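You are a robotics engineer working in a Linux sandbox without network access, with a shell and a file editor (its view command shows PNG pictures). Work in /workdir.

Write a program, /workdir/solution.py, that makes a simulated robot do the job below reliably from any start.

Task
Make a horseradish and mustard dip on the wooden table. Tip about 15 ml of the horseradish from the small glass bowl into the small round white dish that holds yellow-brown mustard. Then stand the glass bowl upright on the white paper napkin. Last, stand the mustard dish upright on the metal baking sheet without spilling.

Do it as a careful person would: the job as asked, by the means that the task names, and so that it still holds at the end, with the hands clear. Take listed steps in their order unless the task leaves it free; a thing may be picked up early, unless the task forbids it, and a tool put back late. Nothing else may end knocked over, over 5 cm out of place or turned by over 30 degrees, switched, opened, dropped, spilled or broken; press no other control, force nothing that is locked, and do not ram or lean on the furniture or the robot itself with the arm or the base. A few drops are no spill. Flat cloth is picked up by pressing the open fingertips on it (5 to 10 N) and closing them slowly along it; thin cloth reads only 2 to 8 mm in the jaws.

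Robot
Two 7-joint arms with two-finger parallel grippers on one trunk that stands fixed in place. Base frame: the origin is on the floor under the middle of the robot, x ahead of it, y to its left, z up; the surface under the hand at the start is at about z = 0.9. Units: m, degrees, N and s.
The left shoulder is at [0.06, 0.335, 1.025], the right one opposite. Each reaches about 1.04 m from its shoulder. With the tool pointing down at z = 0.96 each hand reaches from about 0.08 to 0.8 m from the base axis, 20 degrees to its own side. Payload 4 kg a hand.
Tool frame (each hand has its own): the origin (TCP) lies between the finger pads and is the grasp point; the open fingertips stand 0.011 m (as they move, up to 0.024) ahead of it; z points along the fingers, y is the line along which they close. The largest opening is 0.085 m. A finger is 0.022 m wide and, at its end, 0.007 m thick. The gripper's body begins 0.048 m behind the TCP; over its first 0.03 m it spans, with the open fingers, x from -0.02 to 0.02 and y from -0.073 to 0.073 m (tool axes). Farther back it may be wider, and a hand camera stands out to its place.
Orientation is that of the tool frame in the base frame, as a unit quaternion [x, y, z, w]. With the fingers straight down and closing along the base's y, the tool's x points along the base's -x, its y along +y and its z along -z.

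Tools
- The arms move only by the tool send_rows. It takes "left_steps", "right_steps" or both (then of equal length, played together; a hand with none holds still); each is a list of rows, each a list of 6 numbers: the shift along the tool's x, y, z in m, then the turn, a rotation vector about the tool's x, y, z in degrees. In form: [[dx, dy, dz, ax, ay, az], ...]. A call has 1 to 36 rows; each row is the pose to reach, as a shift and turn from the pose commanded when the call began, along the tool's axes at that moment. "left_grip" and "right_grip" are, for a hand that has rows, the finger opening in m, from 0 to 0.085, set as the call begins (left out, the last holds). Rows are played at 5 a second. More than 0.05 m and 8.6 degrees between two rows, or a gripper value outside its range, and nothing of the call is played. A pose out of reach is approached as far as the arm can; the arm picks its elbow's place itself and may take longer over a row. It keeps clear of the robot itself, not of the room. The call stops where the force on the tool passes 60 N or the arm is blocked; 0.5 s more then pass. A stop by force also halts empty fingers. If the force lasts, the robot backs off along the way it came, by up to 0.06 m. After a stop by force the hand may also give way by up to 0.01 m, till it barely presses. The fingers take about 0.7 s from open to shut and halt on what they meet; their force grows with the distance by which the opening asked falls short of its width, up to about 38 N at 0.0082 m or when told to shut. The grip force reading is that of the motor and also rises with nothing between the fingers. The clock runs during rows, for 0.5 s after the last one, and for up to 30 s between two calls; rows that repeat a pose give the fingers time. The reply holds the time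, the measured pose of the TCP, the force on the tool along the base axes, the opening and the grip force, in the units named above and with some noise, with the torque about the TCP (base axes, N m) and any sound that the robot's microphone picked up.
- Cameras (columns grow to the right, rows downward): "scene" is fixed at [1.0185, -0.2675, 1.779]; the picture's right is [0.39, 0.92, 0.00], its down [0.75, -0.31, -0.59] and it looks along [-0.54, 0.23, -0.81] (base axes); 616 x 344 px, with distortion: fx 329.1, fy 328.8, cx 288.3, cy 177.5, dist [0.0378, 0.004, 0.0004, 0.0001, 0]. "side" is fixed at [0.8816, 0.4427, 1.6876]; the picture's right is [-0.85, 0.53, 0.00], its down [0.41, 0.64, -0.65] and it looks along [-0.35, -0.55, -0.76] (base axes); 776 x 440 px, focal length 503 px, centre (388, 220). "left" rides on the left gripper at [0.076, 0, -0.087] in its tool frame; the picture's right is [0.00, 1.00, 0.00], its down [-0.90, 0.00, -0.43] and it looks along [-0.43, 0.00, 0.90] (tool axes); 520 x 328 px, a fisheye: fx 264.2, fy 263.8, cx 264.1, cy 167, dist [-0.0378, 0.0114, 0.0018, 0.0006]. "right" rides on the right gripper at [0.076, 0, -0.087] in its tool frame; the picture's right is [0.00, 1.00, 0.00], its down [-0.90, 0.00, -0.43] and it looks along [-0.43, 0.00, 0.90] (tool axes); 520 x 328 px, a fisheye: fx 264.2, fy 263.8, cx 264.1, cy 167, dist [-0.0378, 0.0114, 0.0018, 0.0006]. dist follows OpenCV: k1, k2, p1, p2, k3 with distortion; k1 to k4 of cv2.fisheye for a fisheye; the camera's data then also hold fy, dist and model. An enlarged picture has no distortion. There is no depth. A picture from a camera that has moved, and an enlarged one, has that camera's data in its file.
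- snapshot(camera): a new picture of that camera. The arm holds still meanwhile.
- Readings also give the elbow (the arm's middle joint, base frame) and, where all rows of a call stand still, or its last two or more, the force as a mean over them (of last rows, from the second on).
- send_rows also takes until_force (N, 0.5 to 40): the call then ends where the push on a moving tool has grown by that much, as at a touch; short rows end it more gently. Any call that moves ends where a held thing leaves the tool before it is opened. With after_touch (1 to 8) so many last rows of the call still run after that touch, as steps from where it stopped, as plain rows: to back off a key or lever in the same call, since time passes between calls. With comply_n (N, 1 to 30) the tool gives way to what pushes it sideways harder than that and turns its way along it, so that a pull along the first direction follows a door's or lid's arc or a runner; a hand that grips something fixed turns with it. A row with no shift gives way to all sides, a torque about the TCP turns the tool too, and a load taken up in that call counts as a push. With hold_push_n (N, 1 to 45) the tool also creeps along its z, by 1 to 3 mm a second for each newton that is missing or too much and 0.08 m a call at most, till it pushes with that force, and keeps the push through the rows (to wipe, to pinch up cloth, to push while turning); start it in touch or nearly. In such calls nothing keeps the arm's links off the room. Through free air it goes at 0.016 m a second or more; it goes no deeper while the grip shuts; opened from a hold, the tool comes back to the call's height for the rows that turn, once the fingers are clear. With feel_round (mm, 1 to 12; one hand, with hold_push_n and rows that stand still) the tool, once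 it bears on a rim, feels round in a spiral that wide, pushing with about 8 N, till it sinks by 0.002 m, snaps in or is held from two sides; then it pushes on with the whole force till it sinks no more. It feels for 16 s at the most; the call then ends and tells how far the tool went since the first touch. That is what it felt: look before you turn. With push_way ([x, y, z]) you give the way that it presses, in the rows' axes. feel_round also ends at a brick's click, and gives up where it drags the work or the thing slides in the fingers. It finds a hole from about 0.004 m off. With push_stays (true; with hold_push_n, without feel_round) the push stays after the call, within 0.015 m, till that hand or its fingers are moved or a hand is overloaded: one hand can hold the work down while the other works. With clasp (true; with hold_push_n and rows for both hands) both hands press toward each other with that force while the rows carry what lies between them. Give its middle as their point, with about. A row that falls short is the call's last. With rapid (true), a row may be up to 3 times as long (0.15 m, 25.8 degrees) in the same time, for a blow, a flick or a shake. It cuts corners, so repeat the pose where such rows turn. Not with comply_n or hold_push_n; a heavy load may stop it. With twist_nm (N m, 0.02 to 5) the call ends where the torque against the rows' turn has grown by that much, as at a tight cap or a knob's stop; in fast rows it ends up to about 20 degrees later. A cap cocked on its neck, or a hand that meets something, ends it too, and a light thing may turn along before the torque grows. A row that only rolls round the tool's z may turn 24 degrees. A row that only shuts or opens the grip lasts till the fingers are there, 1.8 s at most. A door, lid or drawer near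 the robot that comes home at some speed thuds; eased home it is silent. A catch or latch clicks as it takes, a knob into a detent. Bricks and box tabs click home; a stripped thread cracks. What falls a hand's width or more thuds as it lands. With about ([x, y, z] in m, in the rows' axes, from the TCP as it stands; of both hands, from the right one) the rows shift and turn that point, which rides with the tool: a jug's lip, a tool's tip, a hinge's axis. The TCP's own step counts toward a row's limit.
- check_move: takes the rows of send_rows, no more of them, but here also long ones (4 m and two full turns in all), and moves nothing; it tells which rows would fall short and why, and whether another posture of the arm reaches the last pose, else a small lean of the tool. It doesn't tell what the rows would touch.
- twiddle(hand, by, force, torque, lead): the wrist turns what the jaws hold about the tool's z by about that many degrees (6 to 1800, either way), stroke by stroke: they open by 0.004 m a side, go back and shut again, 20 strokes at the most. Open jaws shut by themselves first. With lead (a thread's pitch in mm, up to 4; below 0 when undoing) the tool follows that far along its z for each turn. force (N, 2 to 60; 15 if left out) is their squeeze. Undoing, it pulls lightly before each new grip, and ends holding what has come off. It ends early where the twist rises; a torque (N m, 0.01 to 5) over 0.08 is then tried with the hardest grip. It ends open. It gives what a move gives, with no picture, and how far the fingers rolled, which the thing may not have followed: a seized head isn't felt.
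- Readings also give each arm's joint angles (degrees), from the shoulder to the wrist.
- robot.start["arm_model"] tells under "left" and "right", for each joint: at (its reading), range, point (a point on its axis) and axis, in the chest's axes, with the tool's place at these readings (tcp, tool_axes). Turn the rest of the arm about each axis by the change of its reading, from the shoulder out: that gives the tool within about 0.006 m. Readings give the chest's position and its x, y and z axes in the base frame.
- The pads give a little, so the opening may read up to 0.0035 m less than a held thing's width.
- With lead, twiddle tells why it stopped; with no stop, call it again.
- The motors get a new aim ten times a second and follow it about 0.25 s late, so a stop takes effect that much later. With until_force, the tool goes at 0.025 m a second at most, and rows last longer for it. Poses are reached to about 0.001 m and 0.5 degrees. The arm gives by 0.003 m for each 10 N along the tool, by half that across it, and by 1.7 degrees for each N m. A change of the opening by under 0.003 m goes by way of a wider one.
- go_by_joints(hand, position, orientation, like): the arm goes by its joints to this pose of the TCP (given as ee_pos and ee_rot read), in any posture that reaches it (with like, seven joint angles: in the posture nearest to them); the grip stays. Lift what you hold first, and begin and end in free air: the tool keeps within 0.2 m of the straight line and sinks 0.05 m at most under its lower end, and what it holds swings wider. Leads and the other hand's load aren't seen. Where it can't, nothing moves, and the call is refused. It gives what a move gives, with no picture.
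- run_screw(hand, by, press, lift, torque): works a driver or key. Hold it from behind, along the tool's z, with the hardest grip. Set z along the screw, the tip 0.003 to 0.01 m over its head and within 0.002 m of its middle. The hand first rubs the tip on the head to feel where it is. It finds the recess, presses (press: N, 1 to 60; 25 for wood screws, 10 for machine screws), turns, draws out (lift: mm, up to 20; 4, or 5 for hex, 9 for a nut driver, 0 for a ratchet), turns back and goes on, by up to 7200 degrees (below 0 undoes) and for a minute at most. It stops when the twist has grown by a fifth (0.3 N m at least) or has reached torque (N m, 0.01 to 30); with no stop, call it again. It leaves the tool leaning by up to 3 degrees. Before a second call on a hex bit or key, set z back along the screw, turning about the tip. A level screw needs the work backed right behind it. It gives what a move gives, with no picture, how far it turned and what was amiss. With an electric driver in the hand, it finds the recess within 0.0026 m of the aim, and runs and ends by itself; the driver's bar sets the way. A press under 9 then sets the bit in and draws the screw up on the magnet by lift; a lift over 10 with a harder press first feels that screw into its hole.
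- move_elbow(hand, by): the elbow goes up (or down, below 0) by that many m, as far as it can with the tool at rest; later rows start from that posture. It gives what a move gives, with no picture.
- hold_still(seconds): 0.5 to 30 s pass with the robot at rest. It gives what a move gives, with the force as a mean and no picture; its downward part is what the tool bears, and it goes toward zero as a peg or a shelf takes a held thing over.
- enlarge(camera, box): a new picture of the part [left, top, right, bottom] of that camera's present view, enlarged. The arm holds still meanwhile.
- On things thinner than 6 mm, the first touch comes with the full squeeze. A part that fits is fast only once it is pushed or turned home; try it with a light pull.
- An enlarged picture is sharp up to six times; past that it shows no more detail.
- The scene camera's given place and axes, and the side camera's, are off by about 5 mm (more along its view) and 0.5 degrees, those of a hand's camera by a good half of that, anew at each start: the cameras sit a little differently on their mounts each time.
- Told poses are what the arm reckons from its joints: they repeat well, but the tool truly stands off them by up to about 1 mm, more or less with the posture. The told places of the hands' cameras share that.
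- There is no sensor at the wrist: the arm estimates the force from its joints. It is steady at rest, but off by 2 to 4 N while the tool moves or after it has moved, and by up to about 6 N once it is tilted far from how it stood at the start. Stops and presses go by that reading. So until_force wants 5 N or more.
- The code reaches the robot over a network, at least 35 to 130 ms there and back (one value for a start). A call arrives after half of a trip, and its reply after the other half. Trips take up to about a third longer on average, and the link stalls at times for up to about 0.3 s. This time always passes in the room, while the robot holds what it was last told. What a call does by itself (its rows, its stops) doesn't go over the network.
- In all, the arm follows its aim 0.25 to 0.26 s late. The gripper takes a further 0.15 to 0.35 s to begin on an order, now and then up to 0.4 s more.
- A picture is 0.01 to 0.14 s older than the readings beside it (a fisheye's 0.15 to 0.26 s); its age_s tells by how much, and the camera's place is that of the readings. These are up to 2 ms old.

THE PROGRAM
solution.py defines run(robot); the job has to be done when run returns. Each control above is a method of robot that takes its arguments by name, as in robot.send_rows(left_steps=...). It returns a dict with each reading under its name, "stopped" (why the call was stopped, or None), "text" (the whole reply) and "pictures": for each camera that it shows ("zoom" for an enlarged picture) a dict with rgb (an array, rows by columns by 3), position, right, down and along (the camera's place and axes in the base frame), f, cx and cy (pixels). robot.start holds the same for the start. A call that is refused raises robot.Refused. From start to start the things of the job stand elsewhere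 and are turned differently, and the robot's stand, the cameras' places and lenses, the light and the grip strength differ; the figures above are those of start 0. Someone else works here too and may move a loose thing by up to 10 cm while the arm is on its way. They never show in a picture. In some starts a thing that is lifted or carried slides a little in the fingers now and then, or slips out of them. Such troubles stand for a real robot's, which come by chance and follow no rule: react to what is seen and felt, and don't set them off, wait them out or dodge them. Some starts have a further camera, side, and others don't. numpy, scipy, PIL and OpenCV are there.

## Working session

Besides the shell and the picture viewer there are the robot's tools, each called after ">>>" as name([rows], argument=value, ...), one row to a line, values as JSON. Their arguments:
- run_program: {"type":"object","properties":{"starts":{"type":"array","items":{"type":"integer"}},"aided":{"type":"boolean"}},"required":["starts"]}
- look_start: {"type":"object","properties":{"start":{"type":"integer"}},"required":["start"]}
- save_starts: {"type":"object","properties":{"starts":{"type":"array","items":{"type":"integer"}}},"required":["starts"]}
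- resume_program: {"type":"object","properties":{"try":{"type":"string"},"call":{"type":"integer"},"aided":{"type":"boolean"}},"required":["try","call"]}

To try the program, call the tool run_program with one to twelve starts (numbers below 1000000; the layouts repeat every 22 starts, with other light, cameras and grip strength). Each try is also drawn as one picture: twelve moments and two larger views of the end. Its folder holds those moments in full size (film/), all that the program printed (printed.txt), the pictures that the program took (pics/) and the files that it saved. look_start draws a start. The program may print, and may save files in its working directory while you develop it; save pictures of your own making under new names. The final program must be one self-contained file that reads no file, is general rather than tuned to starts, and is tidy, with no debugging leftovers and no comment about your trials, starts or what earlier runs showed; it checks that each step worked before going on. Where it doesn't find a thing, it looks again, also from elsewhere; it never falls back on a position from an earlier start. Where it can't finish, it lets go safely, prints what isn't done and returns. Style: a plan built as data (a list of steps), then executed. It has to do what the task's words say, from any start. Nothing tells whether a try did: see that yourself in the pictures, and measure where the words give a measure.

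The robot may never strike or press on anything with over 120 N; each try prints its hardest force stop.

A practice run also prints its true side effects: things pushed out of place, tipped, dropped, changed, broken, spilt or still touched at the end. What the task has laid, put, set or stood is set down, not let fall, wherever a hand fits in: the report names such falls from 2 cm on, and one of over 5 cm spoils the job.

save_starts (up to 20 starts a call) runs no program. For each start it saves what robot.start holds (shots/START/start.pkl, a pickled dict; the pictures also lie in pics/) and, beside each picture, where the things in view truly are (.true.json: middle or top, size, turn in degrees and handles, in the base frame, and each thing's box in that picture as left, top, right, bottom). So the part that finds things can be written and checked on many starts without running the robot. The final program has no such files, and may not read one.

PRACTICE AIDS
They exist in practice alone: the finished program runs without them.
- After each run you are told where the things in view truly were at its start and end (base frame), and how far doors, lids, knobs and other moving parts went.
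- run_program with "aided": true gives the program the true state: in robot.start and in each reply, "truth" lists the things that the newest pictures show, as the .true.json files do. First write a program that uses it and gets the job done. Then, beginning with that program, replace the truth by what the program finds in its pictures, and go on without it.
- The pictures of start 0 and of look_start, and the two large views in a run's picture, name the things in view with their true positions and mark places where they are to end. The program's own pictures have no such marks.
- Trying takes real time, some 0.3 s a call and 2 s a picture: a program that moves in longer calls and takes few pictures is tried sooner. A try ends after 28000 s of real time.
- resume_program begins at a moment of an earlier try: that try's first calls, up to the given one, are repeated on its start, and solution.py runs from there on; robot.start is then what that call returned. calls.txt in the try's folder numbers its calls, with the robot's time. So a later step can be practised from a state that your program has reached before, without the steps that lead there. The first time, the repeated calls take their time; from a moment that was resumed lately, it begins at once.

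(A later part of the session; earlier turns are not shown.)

```bash
cd /workdir; cat dev/src/x_empty.py; sed -n 1,420p dev/clean_033.py
```

```text
# empties the held bowl beside the dish
def run(robot):
    r = robot.start
    hand = min(HANDS, key=lambda h: r[h + '_width'])
    def tool():
        p = shift(*r[hand + '_ee_pos']); p[:3, :3] = Rotation.from_quat(r[hand + '_ee_rot']).as_matrix(); return p
    g = min(GRASPS['bowl'], key=lambda g: abs((tool() @ np.linalg.inv(g))[2, 1]))
    B = tool() @ np.linalg.inv(g); best = []
    for a in range(-60, 61, 30):
        for yaw in (0, -30, 30, -60, 60):
            P = shift(*(turn('z', a)[:3, :3] @ [0, .13, .05] + B[:3, 3])) @ turn('z', yaw) @ shift(*-B[:3, 3]) @ B
            path = np.array([shift(z=.05) @ B, P] + [P @ turn('y', -t) for t in (25, 50, 75)]) @ g
            if 'fall short' not in robot.check_move(**{hand + '_steps': rows_of(tool(), path)})['text']: best = path; break
        if len(best): break
    if not len(best): print('no way'); return
    for part in np.array_split(resample(np.r_[[tool()], best], .02, 3), 3):
        r = robot.send_rows(**{hand + '_steps': rows_of(tool(), part)})
    r = robot.hold_still(seconds=20)
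    print('tilt', round(np.degrees(np.arccos((tool() @ np.linalg.inv(g))[2, 2]))), 'width', r[hand + '_width'])
"""Tip 15 ml of horseradish into the mustard dish, stand the glass bowl on the napkin and the dish on the sheet."""
import itertools
from collections import namedtuple
from functools import cached_property

import cv2
import numpy as np
from scipy import ndimage, sparse
from scipy.optimize import minimize
from scipy.sparse.csgraph import dijkstra
from scipy.spatial import KDTree
from scipy.spatial.transform import Rotation, Slerp

DOSE = 15.0
TABLE = 0.900
HANDS = ("left", "right")

# Outer radius, radius at which the rim's edge shows, height, radius of the foot, outward slope of the wall
# in degrees, and depth of the pinch.
Vessel = namedtuple("Vessel", "radius rim height foot slope depth")
VESSELS = {"bowl": Vessel(0.045, 0.044, 0.046, 0.026, 10.0, 0.019),
           "dish": Vessel(0.042, 0.0425, 0.031, 0.036, 2.0, 0.016)}
WALL = 0.004
# Length, width, and height of the surface on which a vessel stands.
Flat = namedtuple("Flat", "length width floor")
FLATS = {"napkin": Flat(0.15, 0.12, 0.001), "sheet": Flat(0.39, 0.27, 0.004)}


class Failed(Exception):
    """An attempt at a step went wrong."""


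# ---------------------------------------------------------------- poses: 4 x 4 matrices, or stacks of them

def shift(x=0.0, y=0.0, z=0.0):
    offset = np.stack(np.broadcast_arrays(x, y, z), -1)
    pose = np.tile(np.eye(4), offset.shape[:-1] + (1, 1))
    pose[..., :3, 3] = offset
    return pose


def turn(axis, degrees):
    i, j = {"x": (1, 2), "y": (2, 0), "z": (0, 1)}[axis]
    c, s = np.cos(np.radians(degrees)), np.sin(np.radians(degrees))
    pose = np.tile(np.eye(4), np.shape(degrees) + (1, 1))
    pose[..., i, i], pose[..., i, j], pose[..., j, i], pose[..., j, j] = c, -s, s, c
    return pose


def apply(pose, points):
    return np.asarray(points) @ np.swapaxes(pose[..., :3, :3], -1, -2) + pose[..., None, :3, 3]


def heading(pose):
    """The turn of a pose about the vertical, read from its y axis."""
    return np.degrees(np.arctan2(-pose[0, 1], pose[1, 1]))


def within(pose, other, distance, degrees):
    cosine = (np.sum(pose[:3, :3] * other[:3, :3]) - 1) / 2
    return np.linalg.norm((pose - other)[:3, 3]) < distance and cosine > np.cos(np.radians(degrees))


def circle(radius, count=90):
    angle = np.linspace(0, 2 * np.pi, count, endpoint=False)
    return np.c_[radius * np.cos(angle), radius * np.sin(angle), np.zeros(count)]


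def ramp(value, zero, one):
    return np.clip((value - zero) / (one - zero), 0.0, 1.0)


def resample(poses, step, angle):
    """Poses along a path, after its first, at most `step` m and `angle` degrees apart; gentle at both ends."""
    rotations = Rotation.from_matrix(poses[:, :3, :3])
    lengths = np.maximum(np.linalg.norm(np.diff(poses[:, :3, 3], axis=0), axis=1) / step,
                         np.degrees((rotations[:-1].inv() * rotations[1:]).magnitude()) / angle)
    along = np.r_[0, np.cumsum(lengths + 1e-6)]
    paces = np.r_[0.5, np.ones(int(along[-1])), 0.5]
    at = np.minimum(np.cumsum(paces) / paces.sum() * along[-1], along[-1])
    result = shift(*(np.interp(at, along, poses[:, k, 3]) for k in range(3)))
    result[:, :3, :3] = Slerp(along, rotations)(at).as_matrix()
    return result


# ---------------------------------------------------------------- seeing

CELL = 0.004
SEEN = 0.55
RIM_SEEN = 0.25
RIM_FOUND = 0.36
LEAN_SEEN = 9.5
GRID = np.stack(np.meshgrid(np.arange(0.10, 1.05, CELL), np.arange(-0.70, 0.70, CELL), indexing="ij"), -1)
REACHABLE = (GRID[..., 0] > 0.2) & (GRID[..., 0] < 0.9) & (np.abs(GRID[..., 1]) < 0.58)

Sighting = namedtuple("Sighting", "xy yaw score")


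def project(camera, points):
    """Pixel positions of points in the base frame; far outside the picture for points behind the camera."""
    offset = np.asarray(points, float) - camera["position"]
    x, y, z = (offset @ camera[axis] for axis in ("right", "down", "along"))
    behind = z < 0.01
    z = np.maximum(z, 0.01)
    k = camera.get("dist")
    if camera.get("model") == "fisheye":
        radius = np.hypot(x, y) + 1e-9
        t = np.arctan2(radius, z)
        scale = t * np.polyval([k[3], k[2], k[1], k[0], 1.0], t * t) / radius
        a, b = x * scale, y * scale
        behind |= t > 1.05
    else:
        a, b = x / z, y / z
        r2 = a * a + b * b
        behind |= r2 > 2.5
        if k is not None:
            scale = np.polyval([k[4], k[1], k[0], 1.0], r2)
            a, b = (a * scale + 2 * k[2] * a * b + k[3] * (r2 + 2 * a * a),
                    b * scale + 2 * k[3] * a * b + k[2] * (r2 + 2 * b * b))
    pixels = np.stack([camera["cx"] + camera["f"] * a, camera["cy"] + camera.get("fy", camera["f"]) * b], -1)
    return np.where(behind[..., None], -1e3, pixels).astype(np.float32)


class View:
    """A picture, its colours measured against the wood of the table, and the parts that the robot hides."""

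    def __init__(self, camera, hidden_by=()):
        self.camera = camera
        self.log = np.log(cv2.GaussianBlur(camera["rgb"].astype(np.float32), (0, 0), 0.6) + 4)
        red, green, blue = cv2.split(self.log)
        warmth = red - blue
        wood = (warmth > 0.8) & (green > 3.9)
        wood = wood if wood.sum() > 500 else warmth >= np.percentile(warmth, 90)
        self.pale = np.median(warmth[wood]) - warmth
        self.tint = red - green - np.median((red - green)[wood]) + 0.285 * self.pale
        self.light = green - np.median(green[wood])
        self.shown = (self.light > -1.0).astype(np.float32)
        for *centre, radius in hidden_by:
            distance = np.linalg.norm(centre - camera["position"])
            if distance > 1.5 * radius:
                pixel = project(camera, centre).round().astype(int)
                cv2.circle(self.shown, tuple(map(int, pixel)), int(camera["f"] * radius / distance), 0, -1)

    @cached_property
    def edges(self):
        """Edge direction as cosine and sine of the doubled angle, shortened where the edge is faint."""
        dx, dy = (cv2.Sobel(self.log, -1, *order, scale=1 / 8) for order in ((1, 0), (0, 1)))
        xx, yy, xy = (cv2.GaussianBlur(product.mean(-1), (0, 0), 0.8) for product in (dx * dx, dy * dy, dx * dy))
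        return np.dstack([xx - yy, 2 * xy]) / (xx + yy + 0.04 ** 2)[..., None]

    def sample(self, image, points):
        return cv2.remap(image, project(self.camera, points), None, cv2.INTER_LINEAR, borderValue=0)

    def from_above(self, image, height):
        """What is shown of an image, laid out on the grid at a height over the table."""
        return self.sample(image * self.shown, np.dstack([GRID, np.full(GRID.shape[:2], TABLE + height)]))

    def mean(self, image, height, kernels):
        """For each kernel: the mean of the image round each cell, and the share of the kernel that is shown."""
        layers = np.dstack([self.from_above(image, height), self.from_above(np.float32(1), height)])
        for kernel in kernels:
            total, shown = cv2.split(cv2.filter2D(layers, -1, kernel / kernel.sum(), borderType=cv2.BORDER_CONSTANT))
            yield total / np.maximum(shown, 0.02), shown

    def surround(self, image, height, kernel):
        """The image round each cell: the second highest of eight sectors of the kernel."""
        x, y = np.indices(kernel.shape) - kernel.shape[0] // 2
        sector = np.floor(np.arctan2(y, x) / (np.pi / 4) + 0.5) % 8
        means = self.mean(image, height, [kernel * (sector == k) for k in range(8)])
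        return np.sort([np.where(shown > 0.3, mean, 0.0) for mean, shown in means], axis=0)[-2]


def kernel_axes(reach):
    count = int(reach / CELL) + 1
    return np.mgrid[-count:count + 1, -count:count + 1] * CELL


def band(distance, inner, outer):
    return np.float32(ramp(distance - outer, CELL / 2, -CELL / 2) * ramp(distance - inner, -CELL / 2, CELL / 2))


def ring(inner, outer):
    return band(np.hypot(*kernel_axes(outer)), inner, outer)


def frame(flat, yaw, inner, outer):
    """The band from `inner` to `outer` outside the edge of a turned rectangle."""
    x, y = kernel_axes(np.hypot(flat.length, flat.width) / 2 + 2 * max(outer, 0))
    c, s = np.cos(np.radians(yaw)), np.sin(np.radians(yaw))
    outside = np.maximum(np.abs(c * x + s * y) - flat.length / 2, np.abs(c * y - s * x) - flat.width / 2)
    return band(outside, inner, outer)


def bowl_scores(view):
    """A cream lump that is paler and brighter than all round it."""
    cream = ramp(view.pale, 0.3, 0.45) * ramp(view.pale, 1.0, 0.85) * ramp(view.light, -0.2, 0.0)
    (share, shown), = view.mean(cream, 0.018, [ring(-1, 0.024)])
    (lump, _), = view.mean(view.pale + view.light, 0.018, [ring(-1, 0.024)])
    contrast = lump - view.surround(view.pale + view.light, 0.018, ring(0.036, 0.05))
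    yield 0.0, ramp(share, 0.6, 0.95) * ramp(shown, 0.4, 0.8) * (ramp(contrast, 0.1, 0.5) + 0.1 * contrast.clip(0))


def dish_scores(view):
    """A white rim with something yellow inside and little white outside."""
    white = ramp(view.pale, 0.55, 0.8)
    (rim, shown), = view.mean(white, 0.031, [ring(0.033, 0.040)])
    (filling, _), = view.mean(ramp(view.pale, 0.75, 0.5), 0.016, [ring(-1, 0.016)])
    (outside, _), = view.mean(white, 0.022, [ring(0.052, 0.066)])
    yield 0.0, ramp(rim, 0.5, 1.0) * ramp(shown, 0.4, 0.8) * ramp(filling, 0.1, 0.6) * ramp(outside, 0.7, 0.25)


def flat_scores(view, flat, image, height, yaws):
    """A rectangle of a known size that is filled by the image, with none of it outside."""
    for yaw in yaws:
        kernels = frame(flat, yaw, -1, -0.004), frame(flat, yaw, -0.02, -0.004), frame(flat, yaw, 0.004, 0.02)
        (inside, shown), (border, _), (outside, around) = view.mean(image, height, kernels)
        yield yaw, (ramp(inside, 0.7, 0.95) * ramp(border - outside, 0.3, 1.0)
                    * ramp(shown, 0.2, 0.5) * (0.8 + 0.2 * shown) * ramp(around, 0.2, 0.5))


def napkin_scores(view):
    white = ramp(view.pale, 0.65, 0.85) * ramp(view.light, -0.25, 0.0)
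    return flat_scores(view, FLATS["napkin"], white, 0.0, range(0, 180, 10))


def sheet_scores(view):
    return flat_scores(view, FLATS["sheet"], ramp(view.pale, 0.5, 0.7), 0.016, range(-90, 90, 5))


SCORERS = {"bowl": bowl_scores, "dish": dish_scores, "napkin": napkin_scores, "sheet": sheet_scores}


def spot(views, name, allowed=REACHABLE):
    """The place of a thing on which the pictures agree best, as the clearest of them shows it."""
    maps = []
    for view in views:
        yaws, scores = zip(*SCORERS[name](view))
        maps.append((np.max(scores, axis=0) * allowed, np.array(yaws)[np.argmax(scores, axis=0)], view))
    slack = np.ones((9, 9), np.uint8)
    votes = sum(cv2.dilate(scores ** 2, slack) for scores, *_ in maps)
    agreed = cv2.dilate((votes == votes.max()).astype(np.uint8), slack)
    scores, yaws, _ = max(maps, key=lambda found: (found[0] * agreed).max() - 0.3 * found[2].camera["position"][2])
    cell = np.unravel_index((scores * agreed).argmax(), scores.shape)
    return Sighting(GRID[cell], float(yaws[cell]), float(scores[cell]))


def circle_match(view, radius, poses, count=90):
    """How well the picture's edges follow a circle, for each of its poses."""
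    pixels = project(view.camera, apply(poses, circle(radius, count)))
    x, y = np.moveaxis(np.roll(pixels, 1, axis=1) - np.roll(pixels, -1, axis=1), -1, 0)
    cos, sin = cv2.split(cv2.remap(view.edges, pixels, None, cv2.INTER_LINEAR, borderValue=0))
    return ((cos * (y * y - x * x) - sin * 2 * x * y) / (x * x + y * y + 1e-6)).mean(1)


def rim_match(view, vessel, poses):
    """How well the picture's edges follow the vessel's rim, and end at it, for each of the poses."""
    return circle_match(view, vessel.rim, poses) - 0.5 * circle_match(view, vessel.rim + WALL, poses)


def best_fit(score, axes):
    """The parameters with the highest score: searched over the given values, then refined."""
    trials = np.stack(np.meshgrid(*axes), -1).reshape(-1, len(axes))
    first = trials[score(trials).argmax()]
    simplex = np.r_[[first], first + np.diag([axis[1] - axis[0] for axis in axes]) / 2]
    result = minimize(lambda trial: -score(trial[None])[0], first, method="Nelder-Mead",
                      options={"initial_simplex": simplex, "maxfev": 40 * len(axes)})
    return result.x, -result.fun


def best_path(scores, jumps):
    """One column for each row of the scores, with the highest sum less the cost of the jumps between columns."""
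    total, origins = scores[0], []
    for row in scores[1:]:
        origins.append((total - jumps).argmax(1))
        total = row + (total - jumps).max(1)
    path = [total.argmax()]
    for origin in reversed(origins):
        path.append(origin[path[-1]])
    return path[::-1]


def fit_standing(view, vessel, xy, reach, floor=0.0):
    """The place near xy where the picture shows the vessel's rim level and at its full height."""
    def score(offsets):
        return rim_match(view, vessel, standing(vessel, xy + offsets, 0, floor))

    steps = np.arange(-reach, reach + 1e-6, 0.0015)
    offset, match = best_fit(score, (steps, steps))
    return Sighting(xy + offset, 0.0, match)


def search_rim(view, vessel, allowed):
    """The place among the allowed cells where the picture shows the vessel's rim best, whatever it stands on."""
    cells = GRID[allowed]
    matches = rim_match(view, vessel, standing(vessel, cells, 0))
    fits = [fit_standing(view, vessel, xy, 0.003) for xy in cells[np.argsort(matches)[-12:]]]
    return max(fits, key=lambda fit: fit.score)


def fit_leaning(views, vessel, xy):
    """The pose of a vessel near xy that may rest with one side of its foot on something."""
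    def poses(trials):
        lean = Rotation.from_rotvec(np.c_[trials[:, 2:], np.zeros(len(trials))], degrees=True)
        lift = vessel.foot * np.sin(lean.magnitude()) - vessel.height * (1 - np.cos(lean.magnitude()))
        result = standing(vessel, xy + trials[:, :2], 0, lift + 0.002)
        result[:, :3, :3] = lean.as_matrix()
        return result

    def score(trials):
        rims = poses(trials)
        matches = [circle_match(view, radius, rims, 48) for view in views for radius in (vessel.rim, vessel.rim - WALL)]
        return np.mean(matches, axis=0) - 0.001 * np.linalg.norm(trials[:, 2:], axis=1)

    steps, leans = np.r_[-16:17:2] / 1000, np.r_[-24:25:6.0]
    best, _ = best_fit(score, (steps, steps, leans, leans))
    return poses(best[None])[0] if np.linalg.norm(best[2:]) > LEAN_SEEN else standing(vessel, xy, 0)


def fit_held(view, vessel, tool, grasp, margin):
    """The tool's pose in the frame of the held vessel; as before, unless a slide fits better by the margin."""
    def score(slides):
        poses = tool @ shift(*slides.T) @ np.linalg.inv(grasp)
        return rim_match(view, vessel, poses) - np.linalg.norm(slides * [8, 12, 8], axis=1)

    slide, match = best_fit(score, (np.r_[-12:13:2] / 1000, np.r_[-3:4:3] / 1000, np.r_[-8:21:2] / 1000))
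    return grasp @ shift(*-slide) if match > max(score(np.zeros((1, 3)))[0] + margin, RIM_SEEN) else grasp


class Gauge:
    """Tells how much paste has left the tipped bowl, by what the hand's camera shows from one picture to the next.

    Two estimates are blended: how far the paste's outline has drawn back toward the lip, and how far the bowl has
    been tilted on since paste first showed over the dish.
    """

    FULL_AREA, AREA_PER_ML = 1325.0, 31.0
    FIRST_DOLLOP, ML_PER_DEGREE = 8.6, 3.8
    ANGLES = np.radians(np.arange(-92, 41, 4))
    RADII = np.arange(4, 44, 0.5)
    RAYS = (np.c_[np.cos(ANGLES), np.sin(ANGLES), 0 * ANGLES][:, None] * RADII[:, None] + [-24, 8, 0]) / 1000
    MOUTH = np.array([circle(radius) for radius in 0.036 * np.sqrt(np.linspace(0.02, 1, 30))])

    def __init__(self):
        self.outline = np.full((len(self.ANGLES), 1), 38.0)
        self.mouth = None
        self.by_outline = self.by_tilt = 0.0

    def trace(self, view, points):
        """Follows the paste's far edge: along each ray, the radius in mm where its smooth, even colour ends."""
        red, _, blue = cv2.split(view.sample(view.camera["rgb"], points))
        glare = cv2.GaussianBlur(cv2.dilate(np.float32((blue > 200) | (red > 250)), np.ones((3, 7))), (0, 0), 1)
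        colours = [cv2.GaussianBlur(view.sample(image, points), (0, 0), 0.8)
                   for image in (view.pale, view.tint, view.light)]
        inner = (self.RADII > 0.35 * self.outline) & (self.RADII < np.maximum(self.outline - 8, 12))
        inner &= glare <= max(np.percentile(glare[inner], 10), 0.1)
        inner &= colours[0] <= np.percentile(colours[0][inner], 80)
        pale, tint, light = (colour - np.median(colour[inner]) for colour in colours)
        unlike = np.hypot(np.maximum(pale - 0.3 * light.clip(0), -pale / 2) / 0.13,
                          np.maximum(tint, -tint / 1.5) / 0.03)
        paste = ramp(unlike, 1.4, 0.6) * ramp(light, -1.2, -0.8) * (1 - glare) + 0.7 * glare
        slope = sum((np.gradient(colour, axis=1) / usual) ** 2 for colour, usual in zip(colours, (0.04, 0.015, 0.06)))
        edge = slope / (1 + slope) * (1 - glare)
        growth = self.RADII - self.outline
        unlikely = 0.6 * (growth - 1).clip(0) + 0.15 * (-growth - 3).clip(0)
        scores = np.cumsum(paste - 0.5 - 0.5 * edge, 1) / 2 + 2 * edge - unlikely
        self.outline = self.RADII[best_path(scores, 156 * (1 - self.RADII / self.RADII[:, None]) ** 2), None]

    def stirred(self, view, dish):
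        """Whether something new shows in the mouth of the dish."""
        before, self.mouth = self.mouth, cv2.blur(view.sample(view.pale, apply(dish, self.MOUTH)), (3, 3))
        change = self.mouth - (self.mouth if before is None else before)
        return ramp(np.abs(change - np.median(change)), 0.15, 0.35).mean() > 0.06

    def read(self, view, bowl, side, dish, step):
        """The millilitres poured after a further step of tilt; `side` is the sign of y where the bowl is held."""
        self.trace(view, apply(bowl, self.RAYS * [1, side, 1]))
        area = (self.outline ** 2).sum() / 2 * (self.ANGLES[1] - self.ANGLES[0])
        before, self.by_outline = self.by_outline, (self.FULL_AREA - area) / self.AREA_PER_ML
        moving = self.by_outline > before + 0.5
        if self.by_tilt > 0:
            self.by_tilt = min(self.by_tilt + self.ML_PER_DEGREE * step, np.inf if moving else self.by_outline)
        if (self.stirred(view, dish) and moving and step <= 1) or self.by_outline > self.FIRST_DOLLOP + 4:
            self.by_tilt = max(self.by_tilt, self.FIRST_DOLLOP)
        return self.by_tilt + np.clip(self.by_outline - self.by_tilt, -12, 5) / 3 if self.by_tilt > 0 else 0.0

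# ---------------------------------------------------------------- the way over the table

TALL = 0.12


def distance_to(xy):
    return np.linalg.norm(GRID - xy, axis=-1)


def outside_of(flat, sighting):
    """How far each cell lies outside the rectangle of a flat thing; below zero inside."""
    local = (GRID - sighting.xy) @ turn("z", sighting.yaw)[:2, :2]
    return np.maximum(np.abs(local[..., 0]) - flat.length / 2, np.abs(local[..., 1]) - flat.width / 2)


def on_grid(layer, points):
    cells = (points[..., :2] - GRID[0, 0]) / CELL
    return ndimage.map_coordinates(layer, np.moveaxis(cells, -1, 0), order=1, mode="nearest")


class Ground:
    """How high things stand in each cell, what that costs a hand that comes low, and ways round it."""

    STRIDE = 3

    def __init__(self, heights):
        widened = cv2.dilate(heights.astype(np.float32), (ring(-1, 0.03) > 0.5).astype(np.uint8))
        self.heights = cv2.GaussianBlur(widened, (0, 0), 0.015 / CELL)
        toll = (0.02 + cv2.GaussianBlur(widened, (0, 0), 0.035 / CELL)[::self.STRIDE, ::self.STRIDE]) ** 2
        self.nodes = GRID[::self.STRIDE, ::self.STRIDE].reshape(-1, 2)
        index = np.arange(toll.size).reshape(toll.shape)
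        a = np.concatenate([index[:-1].ravel(), index[:, :-1].ravel(), index[:-1, :-1].ravel(), index[:-1, 1:].ravel()])
        b = np.concatenate([index[1:].ravel(), index[:, 1:].ravel(), index[1:, 1:].ravel(), index[1:, :-1].ravel()])
        weights = np.linalg.norm(self.nodes[a] - self.nodes[b], axis=1) * (toll.flat[a] + toll.flat[b])
        self.graph = sparse.csr_matrix((weights, (a, b)), shape=(toll.size, toll.size))
```

```bash
cd /workdir; sed -n 420,800p dev/clean_033.py
```

```text
        self.graph = sparse.csr_matrix((weights, (a, b)), shape=(toll.size, toll.size))
        self.trees = {}

    def route(self, start, end, count):
        """Evenly spaced points from start (left out) to end that keep to the bare table."""
        source, node = (int(np.linalg.norm(self.nodes - xy, axis=1).argmin()) for xy in (start, end))
        if source not in self.trees:
            self.trees[source] = dijkstra(self.graph, directed=False, indices=source, return_predecessors=True)[1]
        chain = [node]
        while chain[-1] != source:
            chain.append(self.trees[source][chain[-1]])
        points = np.vstack([start, ndimage.gaussian_filter1d(self.nodes[chain[::-1]], 2, axis=0)[2:-2], end])
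        along = np.r_[0, np.cumsum(np.linalg.norm(np.diff(points, axis=0), axis=1) + 1e-9)]
        at = np.linspace(0, along[-1], count + 1)[1:]
        return np.c_[np.interp(at, along, points[:, 0]), np.interp(at, along, points[:, 1])]

    def intrusion(self, balls, radii):
        """How deep balls reach into what stands on the table, summed over the balls."""
        return np.maximum(TABLE + on_grid(self.heights, balls) + radii - balls[..., 2], 0).sum(-1)


# ---------------------------------------------------------------- the arms

# Balls (x, y, z, radius) in the tool frame that cover the hand, its camera and the wrist.
HAND_BALLS = np.array([[0, 0.035, -0.055, 0.025], [0, -0.035, -0.055, 0.025], [0, 0, -0.11, 0.045],
                       [0.076, 0, -0.087, 0.03], [0.06, 0, -0.17, 0.04], [0, 0, -0.2, 0.05], [0, 0, -0.31, 0.06]])
FINGERS_DOWN = turn("y", 180)
HIGH = 0.25


def flipped(angles):
    """The other set of z, y, z angles that gives the same turn."""
    return angles * [1, -1, 1] + [np.pi, 0, np.pi]


class Arm:
    """Kinematics of one arm, for many joint vectors (radians) at once."""

    def __init__(self, start, hand):
        model, chest = start["arm_model"][hand], np.array(start["chest position"])
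        self.zero, self.limits = np.radians(model["at"]), np.radians(model["range"])
        self.points = np.array(model["point"]) + chest
        self.axes = np.array(model["axis"]) / np.linalg.norm(model["axis"], axis=1, keepdims=True)
        self.tool = shift(*(model["tcp"] + chest))
        self.tool[:3, :3] = Rotation.from_matrix(np.transpose(model["tool_axes"])).as_matrix()
        (self.upright,), (points,), (axes,) = self.forward(np.zeros((1, 7)))
        self.shoulder, self.signs = points[1], axes.sum(1).round()
        self.upper, self.fore, self.hand = np.diff([*points[[1, 3, 5], 2], self.upright[2, 3]])
        self.upright[:3, 3] = 0.0

    def forward(self, joints):
        """The tool's pose, and a point on each joint's axis with its direction."""
        pose, points, axes = np.tile(np.eye(4), (len(joints), 1, 1)), [], []
        for point, axis, angle in zip(self.points, self.axes, (joints - self.zero).T):
            points.append(pose[:, :3, :3] @ point + pose[:, :3, 3])
            axes.append(pose[:, :3, :3] @ axis)
            link = np.tile(np.eye(4), (len(joints), 1, 1))
            link[:, :3, :3] = Rotation.from_rotvec(np.outer(angle, axis)).as_matrix()
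            link[:, :3, 3] = point - link[:, :3, :3] @ point
            pose = pose @ link
        return pose @ self.tool, np.stack(points, 1), np.stack(axes, 1)

    def follow(self, joints, paths):
        """Joints, joint places and misses along paths of the tool; the arm moves its joints as little as it can."""
        trace = []
        pose, points, axes = self.forward(joints)
        for goal in np.swapaxes(paths, 0, 1):
            for gain in (0.5, 1.0, 1.0):
                twist = goal[:, :3, :3] @ np.swapaxes(pose[:, :3, :3], 1, 2)
                twist = (twist - np.swapaxes(twist, 1, 2))[:, [2, 0, 1], [1, 2, 0]] / 2
                error = np.c_[goal[:, :3, 3] - pose[:, :3, 3], twist][..., None]
                jacobian = np.concatenate([np.cross(axes, pose[:, None, :3, 3] - points), axes], 2)
                normal = np.swapaxes(jacobian, 1, 2) @ jacobian + 1e-4 * np.eye(6)
                joints = joints + np.clip(gain * (jacobian @ np.linalg.solve(normal, error))[..., 0], -0.4, 0.4)
                pose, points, axes = self.forward(joints)
            trace.append((joints, points, np.linalg.norm((goal - pose)[:, :3, 3], axis=1)))
        return [np.stack(part, 1) for part in zip(*trace)]

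    def raised(self, poses):
        """Poses lifted high over the table, and drawn in where the arm would not reach them up there."""
        poses = shift(z=np.maximum(TABLE + HIGH - poses[..., 2, 3], 0)) @ poses
        x, y, z = (apply(poses, [[0, 0, -self.hand]])[..., 0, :] - self.shoulder).T
        pull = np.maximum(1 - np.sqrt(np.maximum((self.upper + self.fore - 0.05) ** 2 - z * z, 0) / (x * x + y * y)), 0)
        return shift(-pull * x, -pull * y) @ poses

    def postures(self, poses):
        """For each pose, joints that reach it: the elbow swung to either side, the wrist bent either way."""
        x, y, z = (apply(poses, [[0, 0, -self.hand]])[:, 0] - self.shoulder).T
        reach = np.clip(np.sqrt(x * x + y * y + z * z), 0.2, self.upper + self.fore - 0.001)
        bend = np.arccos((reach ** 2 - self.upper ** 2 - self.fore ** 2) / (2 * self.upper * self.fore))
        aim = turn("z", np.degrees(np.arctan2(y, x))) @ turn("y", np.degrees(np.arctan2(np.hypot(x, y), z)))
        found = []
        for swivel in (-22, 22):
            arm = aim @ turn("z", swivel) @ turn("y", -np.degrees(np.arcsin(self.fore * np.sin(bend) / reach)))
            wrist = np.linalg.inv(arm @ turn("y", np.degrees(bend))) @ poses @ self.upright.T
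            shoulder, wrist = (Rotation.from_matrix(part[:, :3, :3]).as_euler("ZYZ") for part in (arm, wrist))
            shoulder = np.where(np.abs(shoulder[:, ::2]).sum(1, keepdims=True) > np.pi, flipped(shoulder), shoulder)
            found += [np.c_[shoulder, bend, angles] * self.signs for angles in (wrist, flipped(wrist))]
        joints = self.follow(np.concatenate(found), np.tile(poses, (len(found), 1, 1))[:, None])[0]
        return np.swapaxes((joints.reshape(len(found), -1, 7) + np.pi) % (2 * np.pi) - np.pi, 0, 1)

    def arrivals(self, moves):
        """The moves, begun from high up, in each posture that the arm can take there."""
        tops = self.raised(np.array([move.path[0] for move in moves]))
        return [move._replace(path=np.r_[[top], move.path], posture=posture)
                for move, top, postures in zip(moves, tops, self.postures(tops)) for posture in postures]

    def balls(self, joints):
        """Balls (x, y, z, radius) that cover the arm and its hand."""
        (pose,), (points,), _ = self.forward(joints[None])
        links = np.concatenate([np.linspace(a, b, 4) for a, b in zip(points[:-1], points[1:])])
        return np.r_[np.c_[links, np.full(len(links), 0.06)], np.c_[apply(pose, HAND_BALLS[:, :3]), HAND_BALLS[:, 3]]]

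    def strain(self, joints, moves, ground, others):
        """The cost of each move (about 1 for each tight spot) and the joints at its end."""
        paths, grasps = np.array([move.path for move in moves]), np.array([move.grasp for move in moves])
        trace, points, miss = self.follow(joints, paths)
        margin = np.degrees(np.minimum(trace - self.limits[:, 0], self.limits[:, 1] - trace)).min(-1)
        balls = apply(paths, HAND_BALLS[:, :3])
        body = np.concatenate([points[:, :, 3:], balls[:, :, [0, 1, 3, 4]]], 2)
        apart = np.min([np.linalg.norm(body - ball[:3], axis=-1).min(-1) - ball[3] for ball in others[::2]], axis=0)
        slack = [(margin - 10) / 15,
                 (np.degrees(np.abs(trace[..., 5])) - 15) / 20,
                 (np.degrees(np.abs(trace[..., 1])) + 4) / 14,
                 (points[:, :, 3, 2] - TABLE - 0.22) / 0.1,
                 (np.linalg.norm(body[..., :2], axis=-1).min(-1) - 0.13) / 0.06,
                 (apart - 0.1) / 0.08,
                 (0.02 - miss) / 0.01]
        travel = np.abs(np.diff(np.concatenate([joints[:, None], trace], 1), axis=1)).sum((1, 2))
        intrusion = ground.intrusion(balls, HAND_BALLS[:, 3])
        intrusion += 2 * ground.intrusion(apply(paths @ np.linalg.inv(grasps)[:, None], [[0, 0, -0.015]]), 0.02)
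        detour = [abs(move.way.swing) / 300 if move.way else 0.0 for move in moves]
        return (sum(np.maximum(1 - part.min(1), 0) ** 2 for part in slack) + 0.02 * travel + detour
                + 15 * intrusion.max(1) + 15 * intrusion.mean(1)), trace[:, -1]


# A move: the hand, where the tool sits in the vessel's frame, the tool's path, and the joints at its beginning.
Move = namedtuple("Move", "hand grasp path posture way", defaults=[None, None])
Way = namedtuple("Way", "yaw swing")


def ranked(arm, joints, first, legs, ground, others, beam=36):
    """Moves out of `first`, each with the cost of the cheapest chain that goes on with a move from each leg in turn.

    A leg takes the move before it and gives the moves that can follow, all with equally long paths.
    """
    changes = [(np.abs(move.posture - joints).sum(), move) for move in first]
    chains = [(0.03 * change + 0.6 * (change > 0), move.posture, move, move) for change, move in changes]
    for leg in (*legs, None):
        _, postures, _, moves = zip(*chains)
        costs, ends = arm.strain(np.array(postures), moves, ground, others)
        chains = sorted(((chain[0] + cost, end, *chain[2:]) for chain, cost, end in zip(chains, costs, ends)),
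                        key=lambda chain: chain[0])[:beam]
        if leg:
            chains = [(*chain[:3], move) for chain in chains for move in leg(chain[3])]
    return list({id(move): (cost, move) for cost, _, move, _ in reversed(chains)}.values())


# ---------------------------------------------------------------- where the hand goes
# A vessel's frame has its origin in the middle of the rim and z up; the bowl is tipped over its -x side.

CARRY = 0.042
POUR_GAP = 0.014
BOWL_PROFILE = (0.044, 0.0), (0.041, 0.012), (0.035, 0.03), (0.025, 0.046)
DRIP_LEVEL, DRIP_TIPPED = np.array([[-0.030, 0, -0.02], [-0.044, 0, 0.006]])
TILT_LOOK = 72.0
TILT_MAX = 114.0


def standing(vessel, xy, yaw, lift=0.0):
    return shift(xy[..., 0], xy[..., 1], TABLE + vessel.height + lift) @ turn("z", yaw)


def pinch(vessel, side, lean, skew=0.0):
    """The tool pinching the wall on one side, leaning along the wall, and moved round the rim away from the lip."""
    deepest = shift(0, side * (vessel.radius - 0.002 - vessel.depth * np.tan(np.radians(vessel.slope))), -vessel.depth)
    return (turn("z", -side * skew) @ deepest @ FINGERS_DOWN @ turn("x", side * vessel.slope) @ turn("y", lean)
            @ shift(0.011 * np.sign(lean), 0, -0.0235))


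def backed_off(tool):
    """From where the hand's camera sees the whole vessel that the tool would pinch."""
    return shift(z=0.035) @ tool @ shift(-0.03, 0, -0.06)


def carry(vessel, move, xy, spin, ground, lift=CARRY):
    """Levels the vessel and takes it low over the table to a place, turning it about the vertical."""
    held = move.path[-1] @ np.linalg.inv(move.grasp)
    t = np.arange(0, 13) / 12
    route = np.r_[[held[:2, 3]], ground.route(held[:2, 3], xy, 12)]
    return standing(vessel, route, heading(held) + spin * t, np.r_[[CARRY] * 12, lift]) @ move.grasp


def tipped(xy, way, tilt):
    """The bowl's poses just clear of the dish, with whatever may fall from its lip over the dish's mouth.

    From TILT_LOOK on it tips straight over its lip; up to there it also comes round by the way's swing.
    """
    tilt = np.asarray(tilt, float)
    first = Rotation.from_matrix((turn("z", way.swing) @ turn("y", -TILT_LOOK))[:3, :3]).as_rotvec()
    poses = turn("y", -np.maximum(tilt - TILT_LOOK, 0))
    so_far = Rotation.from_rotvec(ramp(tilt, 0, TILT_LOOK)[..., None] * first).as_matrix()
    poses[..., :3, :3] = so_far @ poses[..., :3, :3]
    poses = turn("z", way.yaw - way.swing) @ poses
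    cos, sin = poses[..., 2, 2], np.hypot(poses[..., 2, 0], poses[..., 2, 1])
    lowest = np.max([below * cos + radius * sin for radius, below in BOWL_PROFILE], axis=0)
    drip = DRIP_LEVEL + ramp(tilt, TILT_LOOK / 3, TILT_LOOK)[..., None] * (DRIP_TIPPED - DRIP_LEVEL)
    return standing(VESSELS["dish"], xy - apply(poses, drip[..., None, :])[..., 0, :2], 0, POUR_GAP + lowest) @ poses


def pour_leg(xy, ground):
    def leg(move):
        yaw = heading(move.path[-1] @ np.linalg.inv(move.grasp))
        for spin in range(-180, 181, 20):
            start = tipped(xy, Way(yaw + spin, 0), 0.0)
            there = carry(VESSELS["bowl"], move, start[:2, 3], spin, ground)
            for swing in range(-160, 161, 40):
                way = Way(yaw + spin + swing, swing)
                tilts = tipped(xy, way, np.r_[0:73:9, 90, 108, 90, 72:-1:-9]) @ move.grasp
                yield move._replace(path=np.r_[there, tilts], way=way)
    return leg


def stand_leg(vessel, xy, ground):
    def leg(move):
        for spin in range(-150, 151, 30):
            there = carry(vessel, move, xy, spin, ground)
            down = shift(z=-CARRY) @ there[-1]
            yield move._replace(path=np.r_[there, [down, backed_off(down)]])
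    return leg


def pick_moves(hand, vessel, xy, grasps):
    for grasp, yaw in itertools.product(grasps, range(0, 360, 20)):
        closed = standing(vessel, xy, yaw) @ grasp
        lifted = shift(z=CARRY) @ closed
        yield Move(hand, grasp, np.array([backed_off(closed), lifted, closed, lifted]))


def overhead(xy, yaw):
    """The tool's pose from which its camera takes in a baking sheet's worth of table round xy."""
    return shift(*xy, TABLE + 0.28) @ turn("z", yaw) @ shift(0.06) @ FINGERS_DOWN @ turn("y", 10)


GRASPS = {"bowl": [pinch(VESSELS["bowl"], side, 40, 20) for side in (1, -1)],
          "dish": [pinch(VESSELS["dish"], side, lean) for side in (1, -1) for lean in (0, 30)]}
PARKED = {hand: shift(0.34, side * 0.53, TABLE + HIGH) @ turn("z", side * 110) @ FINGERS_DOWN @ turn("y", 25)
          for hand, side in zip(HANDS, (1, -1))}


# ---------------------------------------------------------------- the job

OPENING = 0.024
STRAIN_MAX = 25.0
CARRY_KEYS = 13
ENOUGH = 0.8 * DOSE

# What a hand holds; the tool's pose in its frame now and at first; what turns the camera's reading into that pose;
# and the opening of the fingers at first.
Hold = namedtuple("Hold", "name hand grasp first bias width")


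def rows_of(start, poses):
    local = np.linalg.inv(start) @ poses
    return np.c_[local[:, :3, 3], Rotation.from_matrix(local[:, :3, :3]).as_rotvec(degrees=True)].tolist()


class Job:
    """The robot, what it knows of the table, and the steps of the plan."""

    def __init__(self, robot):
        self.robot, self.readings = robot, robot.start
        self.arms = {hand: Arm(robot.start, hand) for hand in HANDS}
        self.fixed_cameras = [camera for camera in robot.start["pictures"] if camera not in HANDS]
        self.bare = np.zeros(GRID.shape[:2], bool)
        self.places = {}
        self.spots = {"napkin": np.zeros((1, 2))}
        self.parked = {}
        self.away = set(HANDS)
        self.hold = None
        self.askew = set()
        self.poured = 0.0
        self.first_views = [self.view(camera, picture) for camera, picture in robot.start["pictures"].items()]

    # ---- moving

    def tool(self, hand):
        pose = shift(*self.readings[hand + "_ee_pos"])
        pose[:3, :3] = Rotation.from_quat(self.readings[hand + "_ee_rot"]).as_matrix()
        return pose

    def joints(self, hand):
        return np.radians(self.readings[hand + "_joint angles"])

    def send(self, hand, path, step=0.04, angle=7.5, grip=None, leeway=0.012, **options):
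        """Moves the tool along a path; True if a touch that was asked for ended the move."""
        poses = resample(np.r_[[self.tool(hand)], path], step, angle)
        if grip is not None:
            options[hand + "_grip"] = grip
        for part in np.array_split(poses, len(poses) // 35 + 1):
            rows = rows_of(self.tool(hand), part)
            self.readings = self.robot.send_rows(**{hand + "_steps": rows + rows[-1:]}, **options)
            stopped = self.readings["stopped"]
            if self.hold and (self.readings[hand + "_width"] < 0.001 or "left the tool" in (stopped or "")):
                self.lose_hold()
            if stopped and "until_force" in options:
                return True
            if stopped or np.linalg.norm((self.tool(hand) - part[-1])[:3, 3]) > leeway:
                raise Failed(f"the {hand} arm didn't get through: {stopped or 'it fell short'}")
        return False

    def bring(self, path, step=0.02, angle=4.5, **options):
        """Moves the held vessel along a path of its own poses."""
        return self.send(self.hold.hand, np.asarray(path) @ self.hold.grasp, step, angle, **options)

    def grip(self, hand, opening):
        self.readings = self.robot.send_rows(**{hand + "_steps": [[0.0] * 6], hand + "_grip": opening})

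    def travel(self, moves):
        """Takes an empty hand up and, by its joints, to the beginning of the first move that it can get to."""
        for move in moves:
            hand, top = move.hand, move.path[0]
            if within(self.tool(hand), top, 0.003, 2):
                return move
            if self.tool(hand)[2, 3] < TABLE + HIGH - 0.02:
                self.send(hand, [self.arms[hand].raised(self.tool(hand))], leeway=0.08)
            try:
                self.readings = self.robot.go_by_joints(
                    hand=hand, position=top[:3, 3].tolist(), like=np.degrees(move.posture).tolist(),
                    orientation=Rotation.from_matrix(top[:3, :3]).as_quat().tolist())
            except self.robot.Refused:
                continue
            if self.readings["stopped"]:
                raise Failed(f"the {hand} arm didn't get through: {self.readings['stopped']}")
            return move
        raise Failed("the arm found no way over the table")

    def park(self, hand):
        moves = self.arms[hand].arrivals([Move(hand, np.eye(4), PARKED[hand][None])])
        self.travel(sorted(moves, key=lambda move: np.abs(move.posture - self.joints(hand)).sum()))
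        self.parked[hand] = self.joints(hand)
        self.away.discard(hand)

    def held_pose(self):
        return self.tool(self.hold.hand) @ np.linalg.inv(self.hold.grasp)

    def levelled(self, lift):
        """The held vessel's pose where it is, but level and at this height over the table."""
        held = self.held_pose()
        return standing(VESSELS[self.hold.name], held[:2, 3], heading(held), lift)

    def lose_hold(self):
        name, hand, xy = self.hold.name, self.hold.hand, self.held_pose()[:2, 3]
        self.places[name] = Sighting(xy, 0.0, 0.0)
        self.askew.add(name)
        self.release(hand)
        self.find_again(name, hand)
        raise Failed(f"the {name} slipped out of the fingers")

    # ---- planning

    def ground(self, taken=None):
        """The table as last seen, without the vessel that is to be carried."""
        heights = np.where(self.bare, 0.0, TALL)
        for name, place in self.places.items():
            if name in VESSELS:
                heights[distance_to(place.xy) < VESSELS[name].radius + 0.02] = 0.0
            elif name == "napkin":
                heights[outside_of(FLATS[name], place) < 0.015] = 0.0
        heights = ndimage.median_filter(heights, 3)
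        if "sheet" in self.spots:
            heights[KDTree(self.free_spots("sheet")).query(GRID)[0] < 0.07] = 0.02
        for name in VESSELS.keys() & self.places.keys() - {taken}:
            heights[distance_to(self.places[name].xy) < VESSELS[name].radius] = VESSELS[name].height + 0.02
        return Ground(heights)

    def rank(self, options, ground):
        """First moves, the best first; `options` maps a hand to its first moves and the legs after them."""
        found = []
        for hand, (first, *legs) in options.items():
            other, = set(HANDS) - {hand}
```

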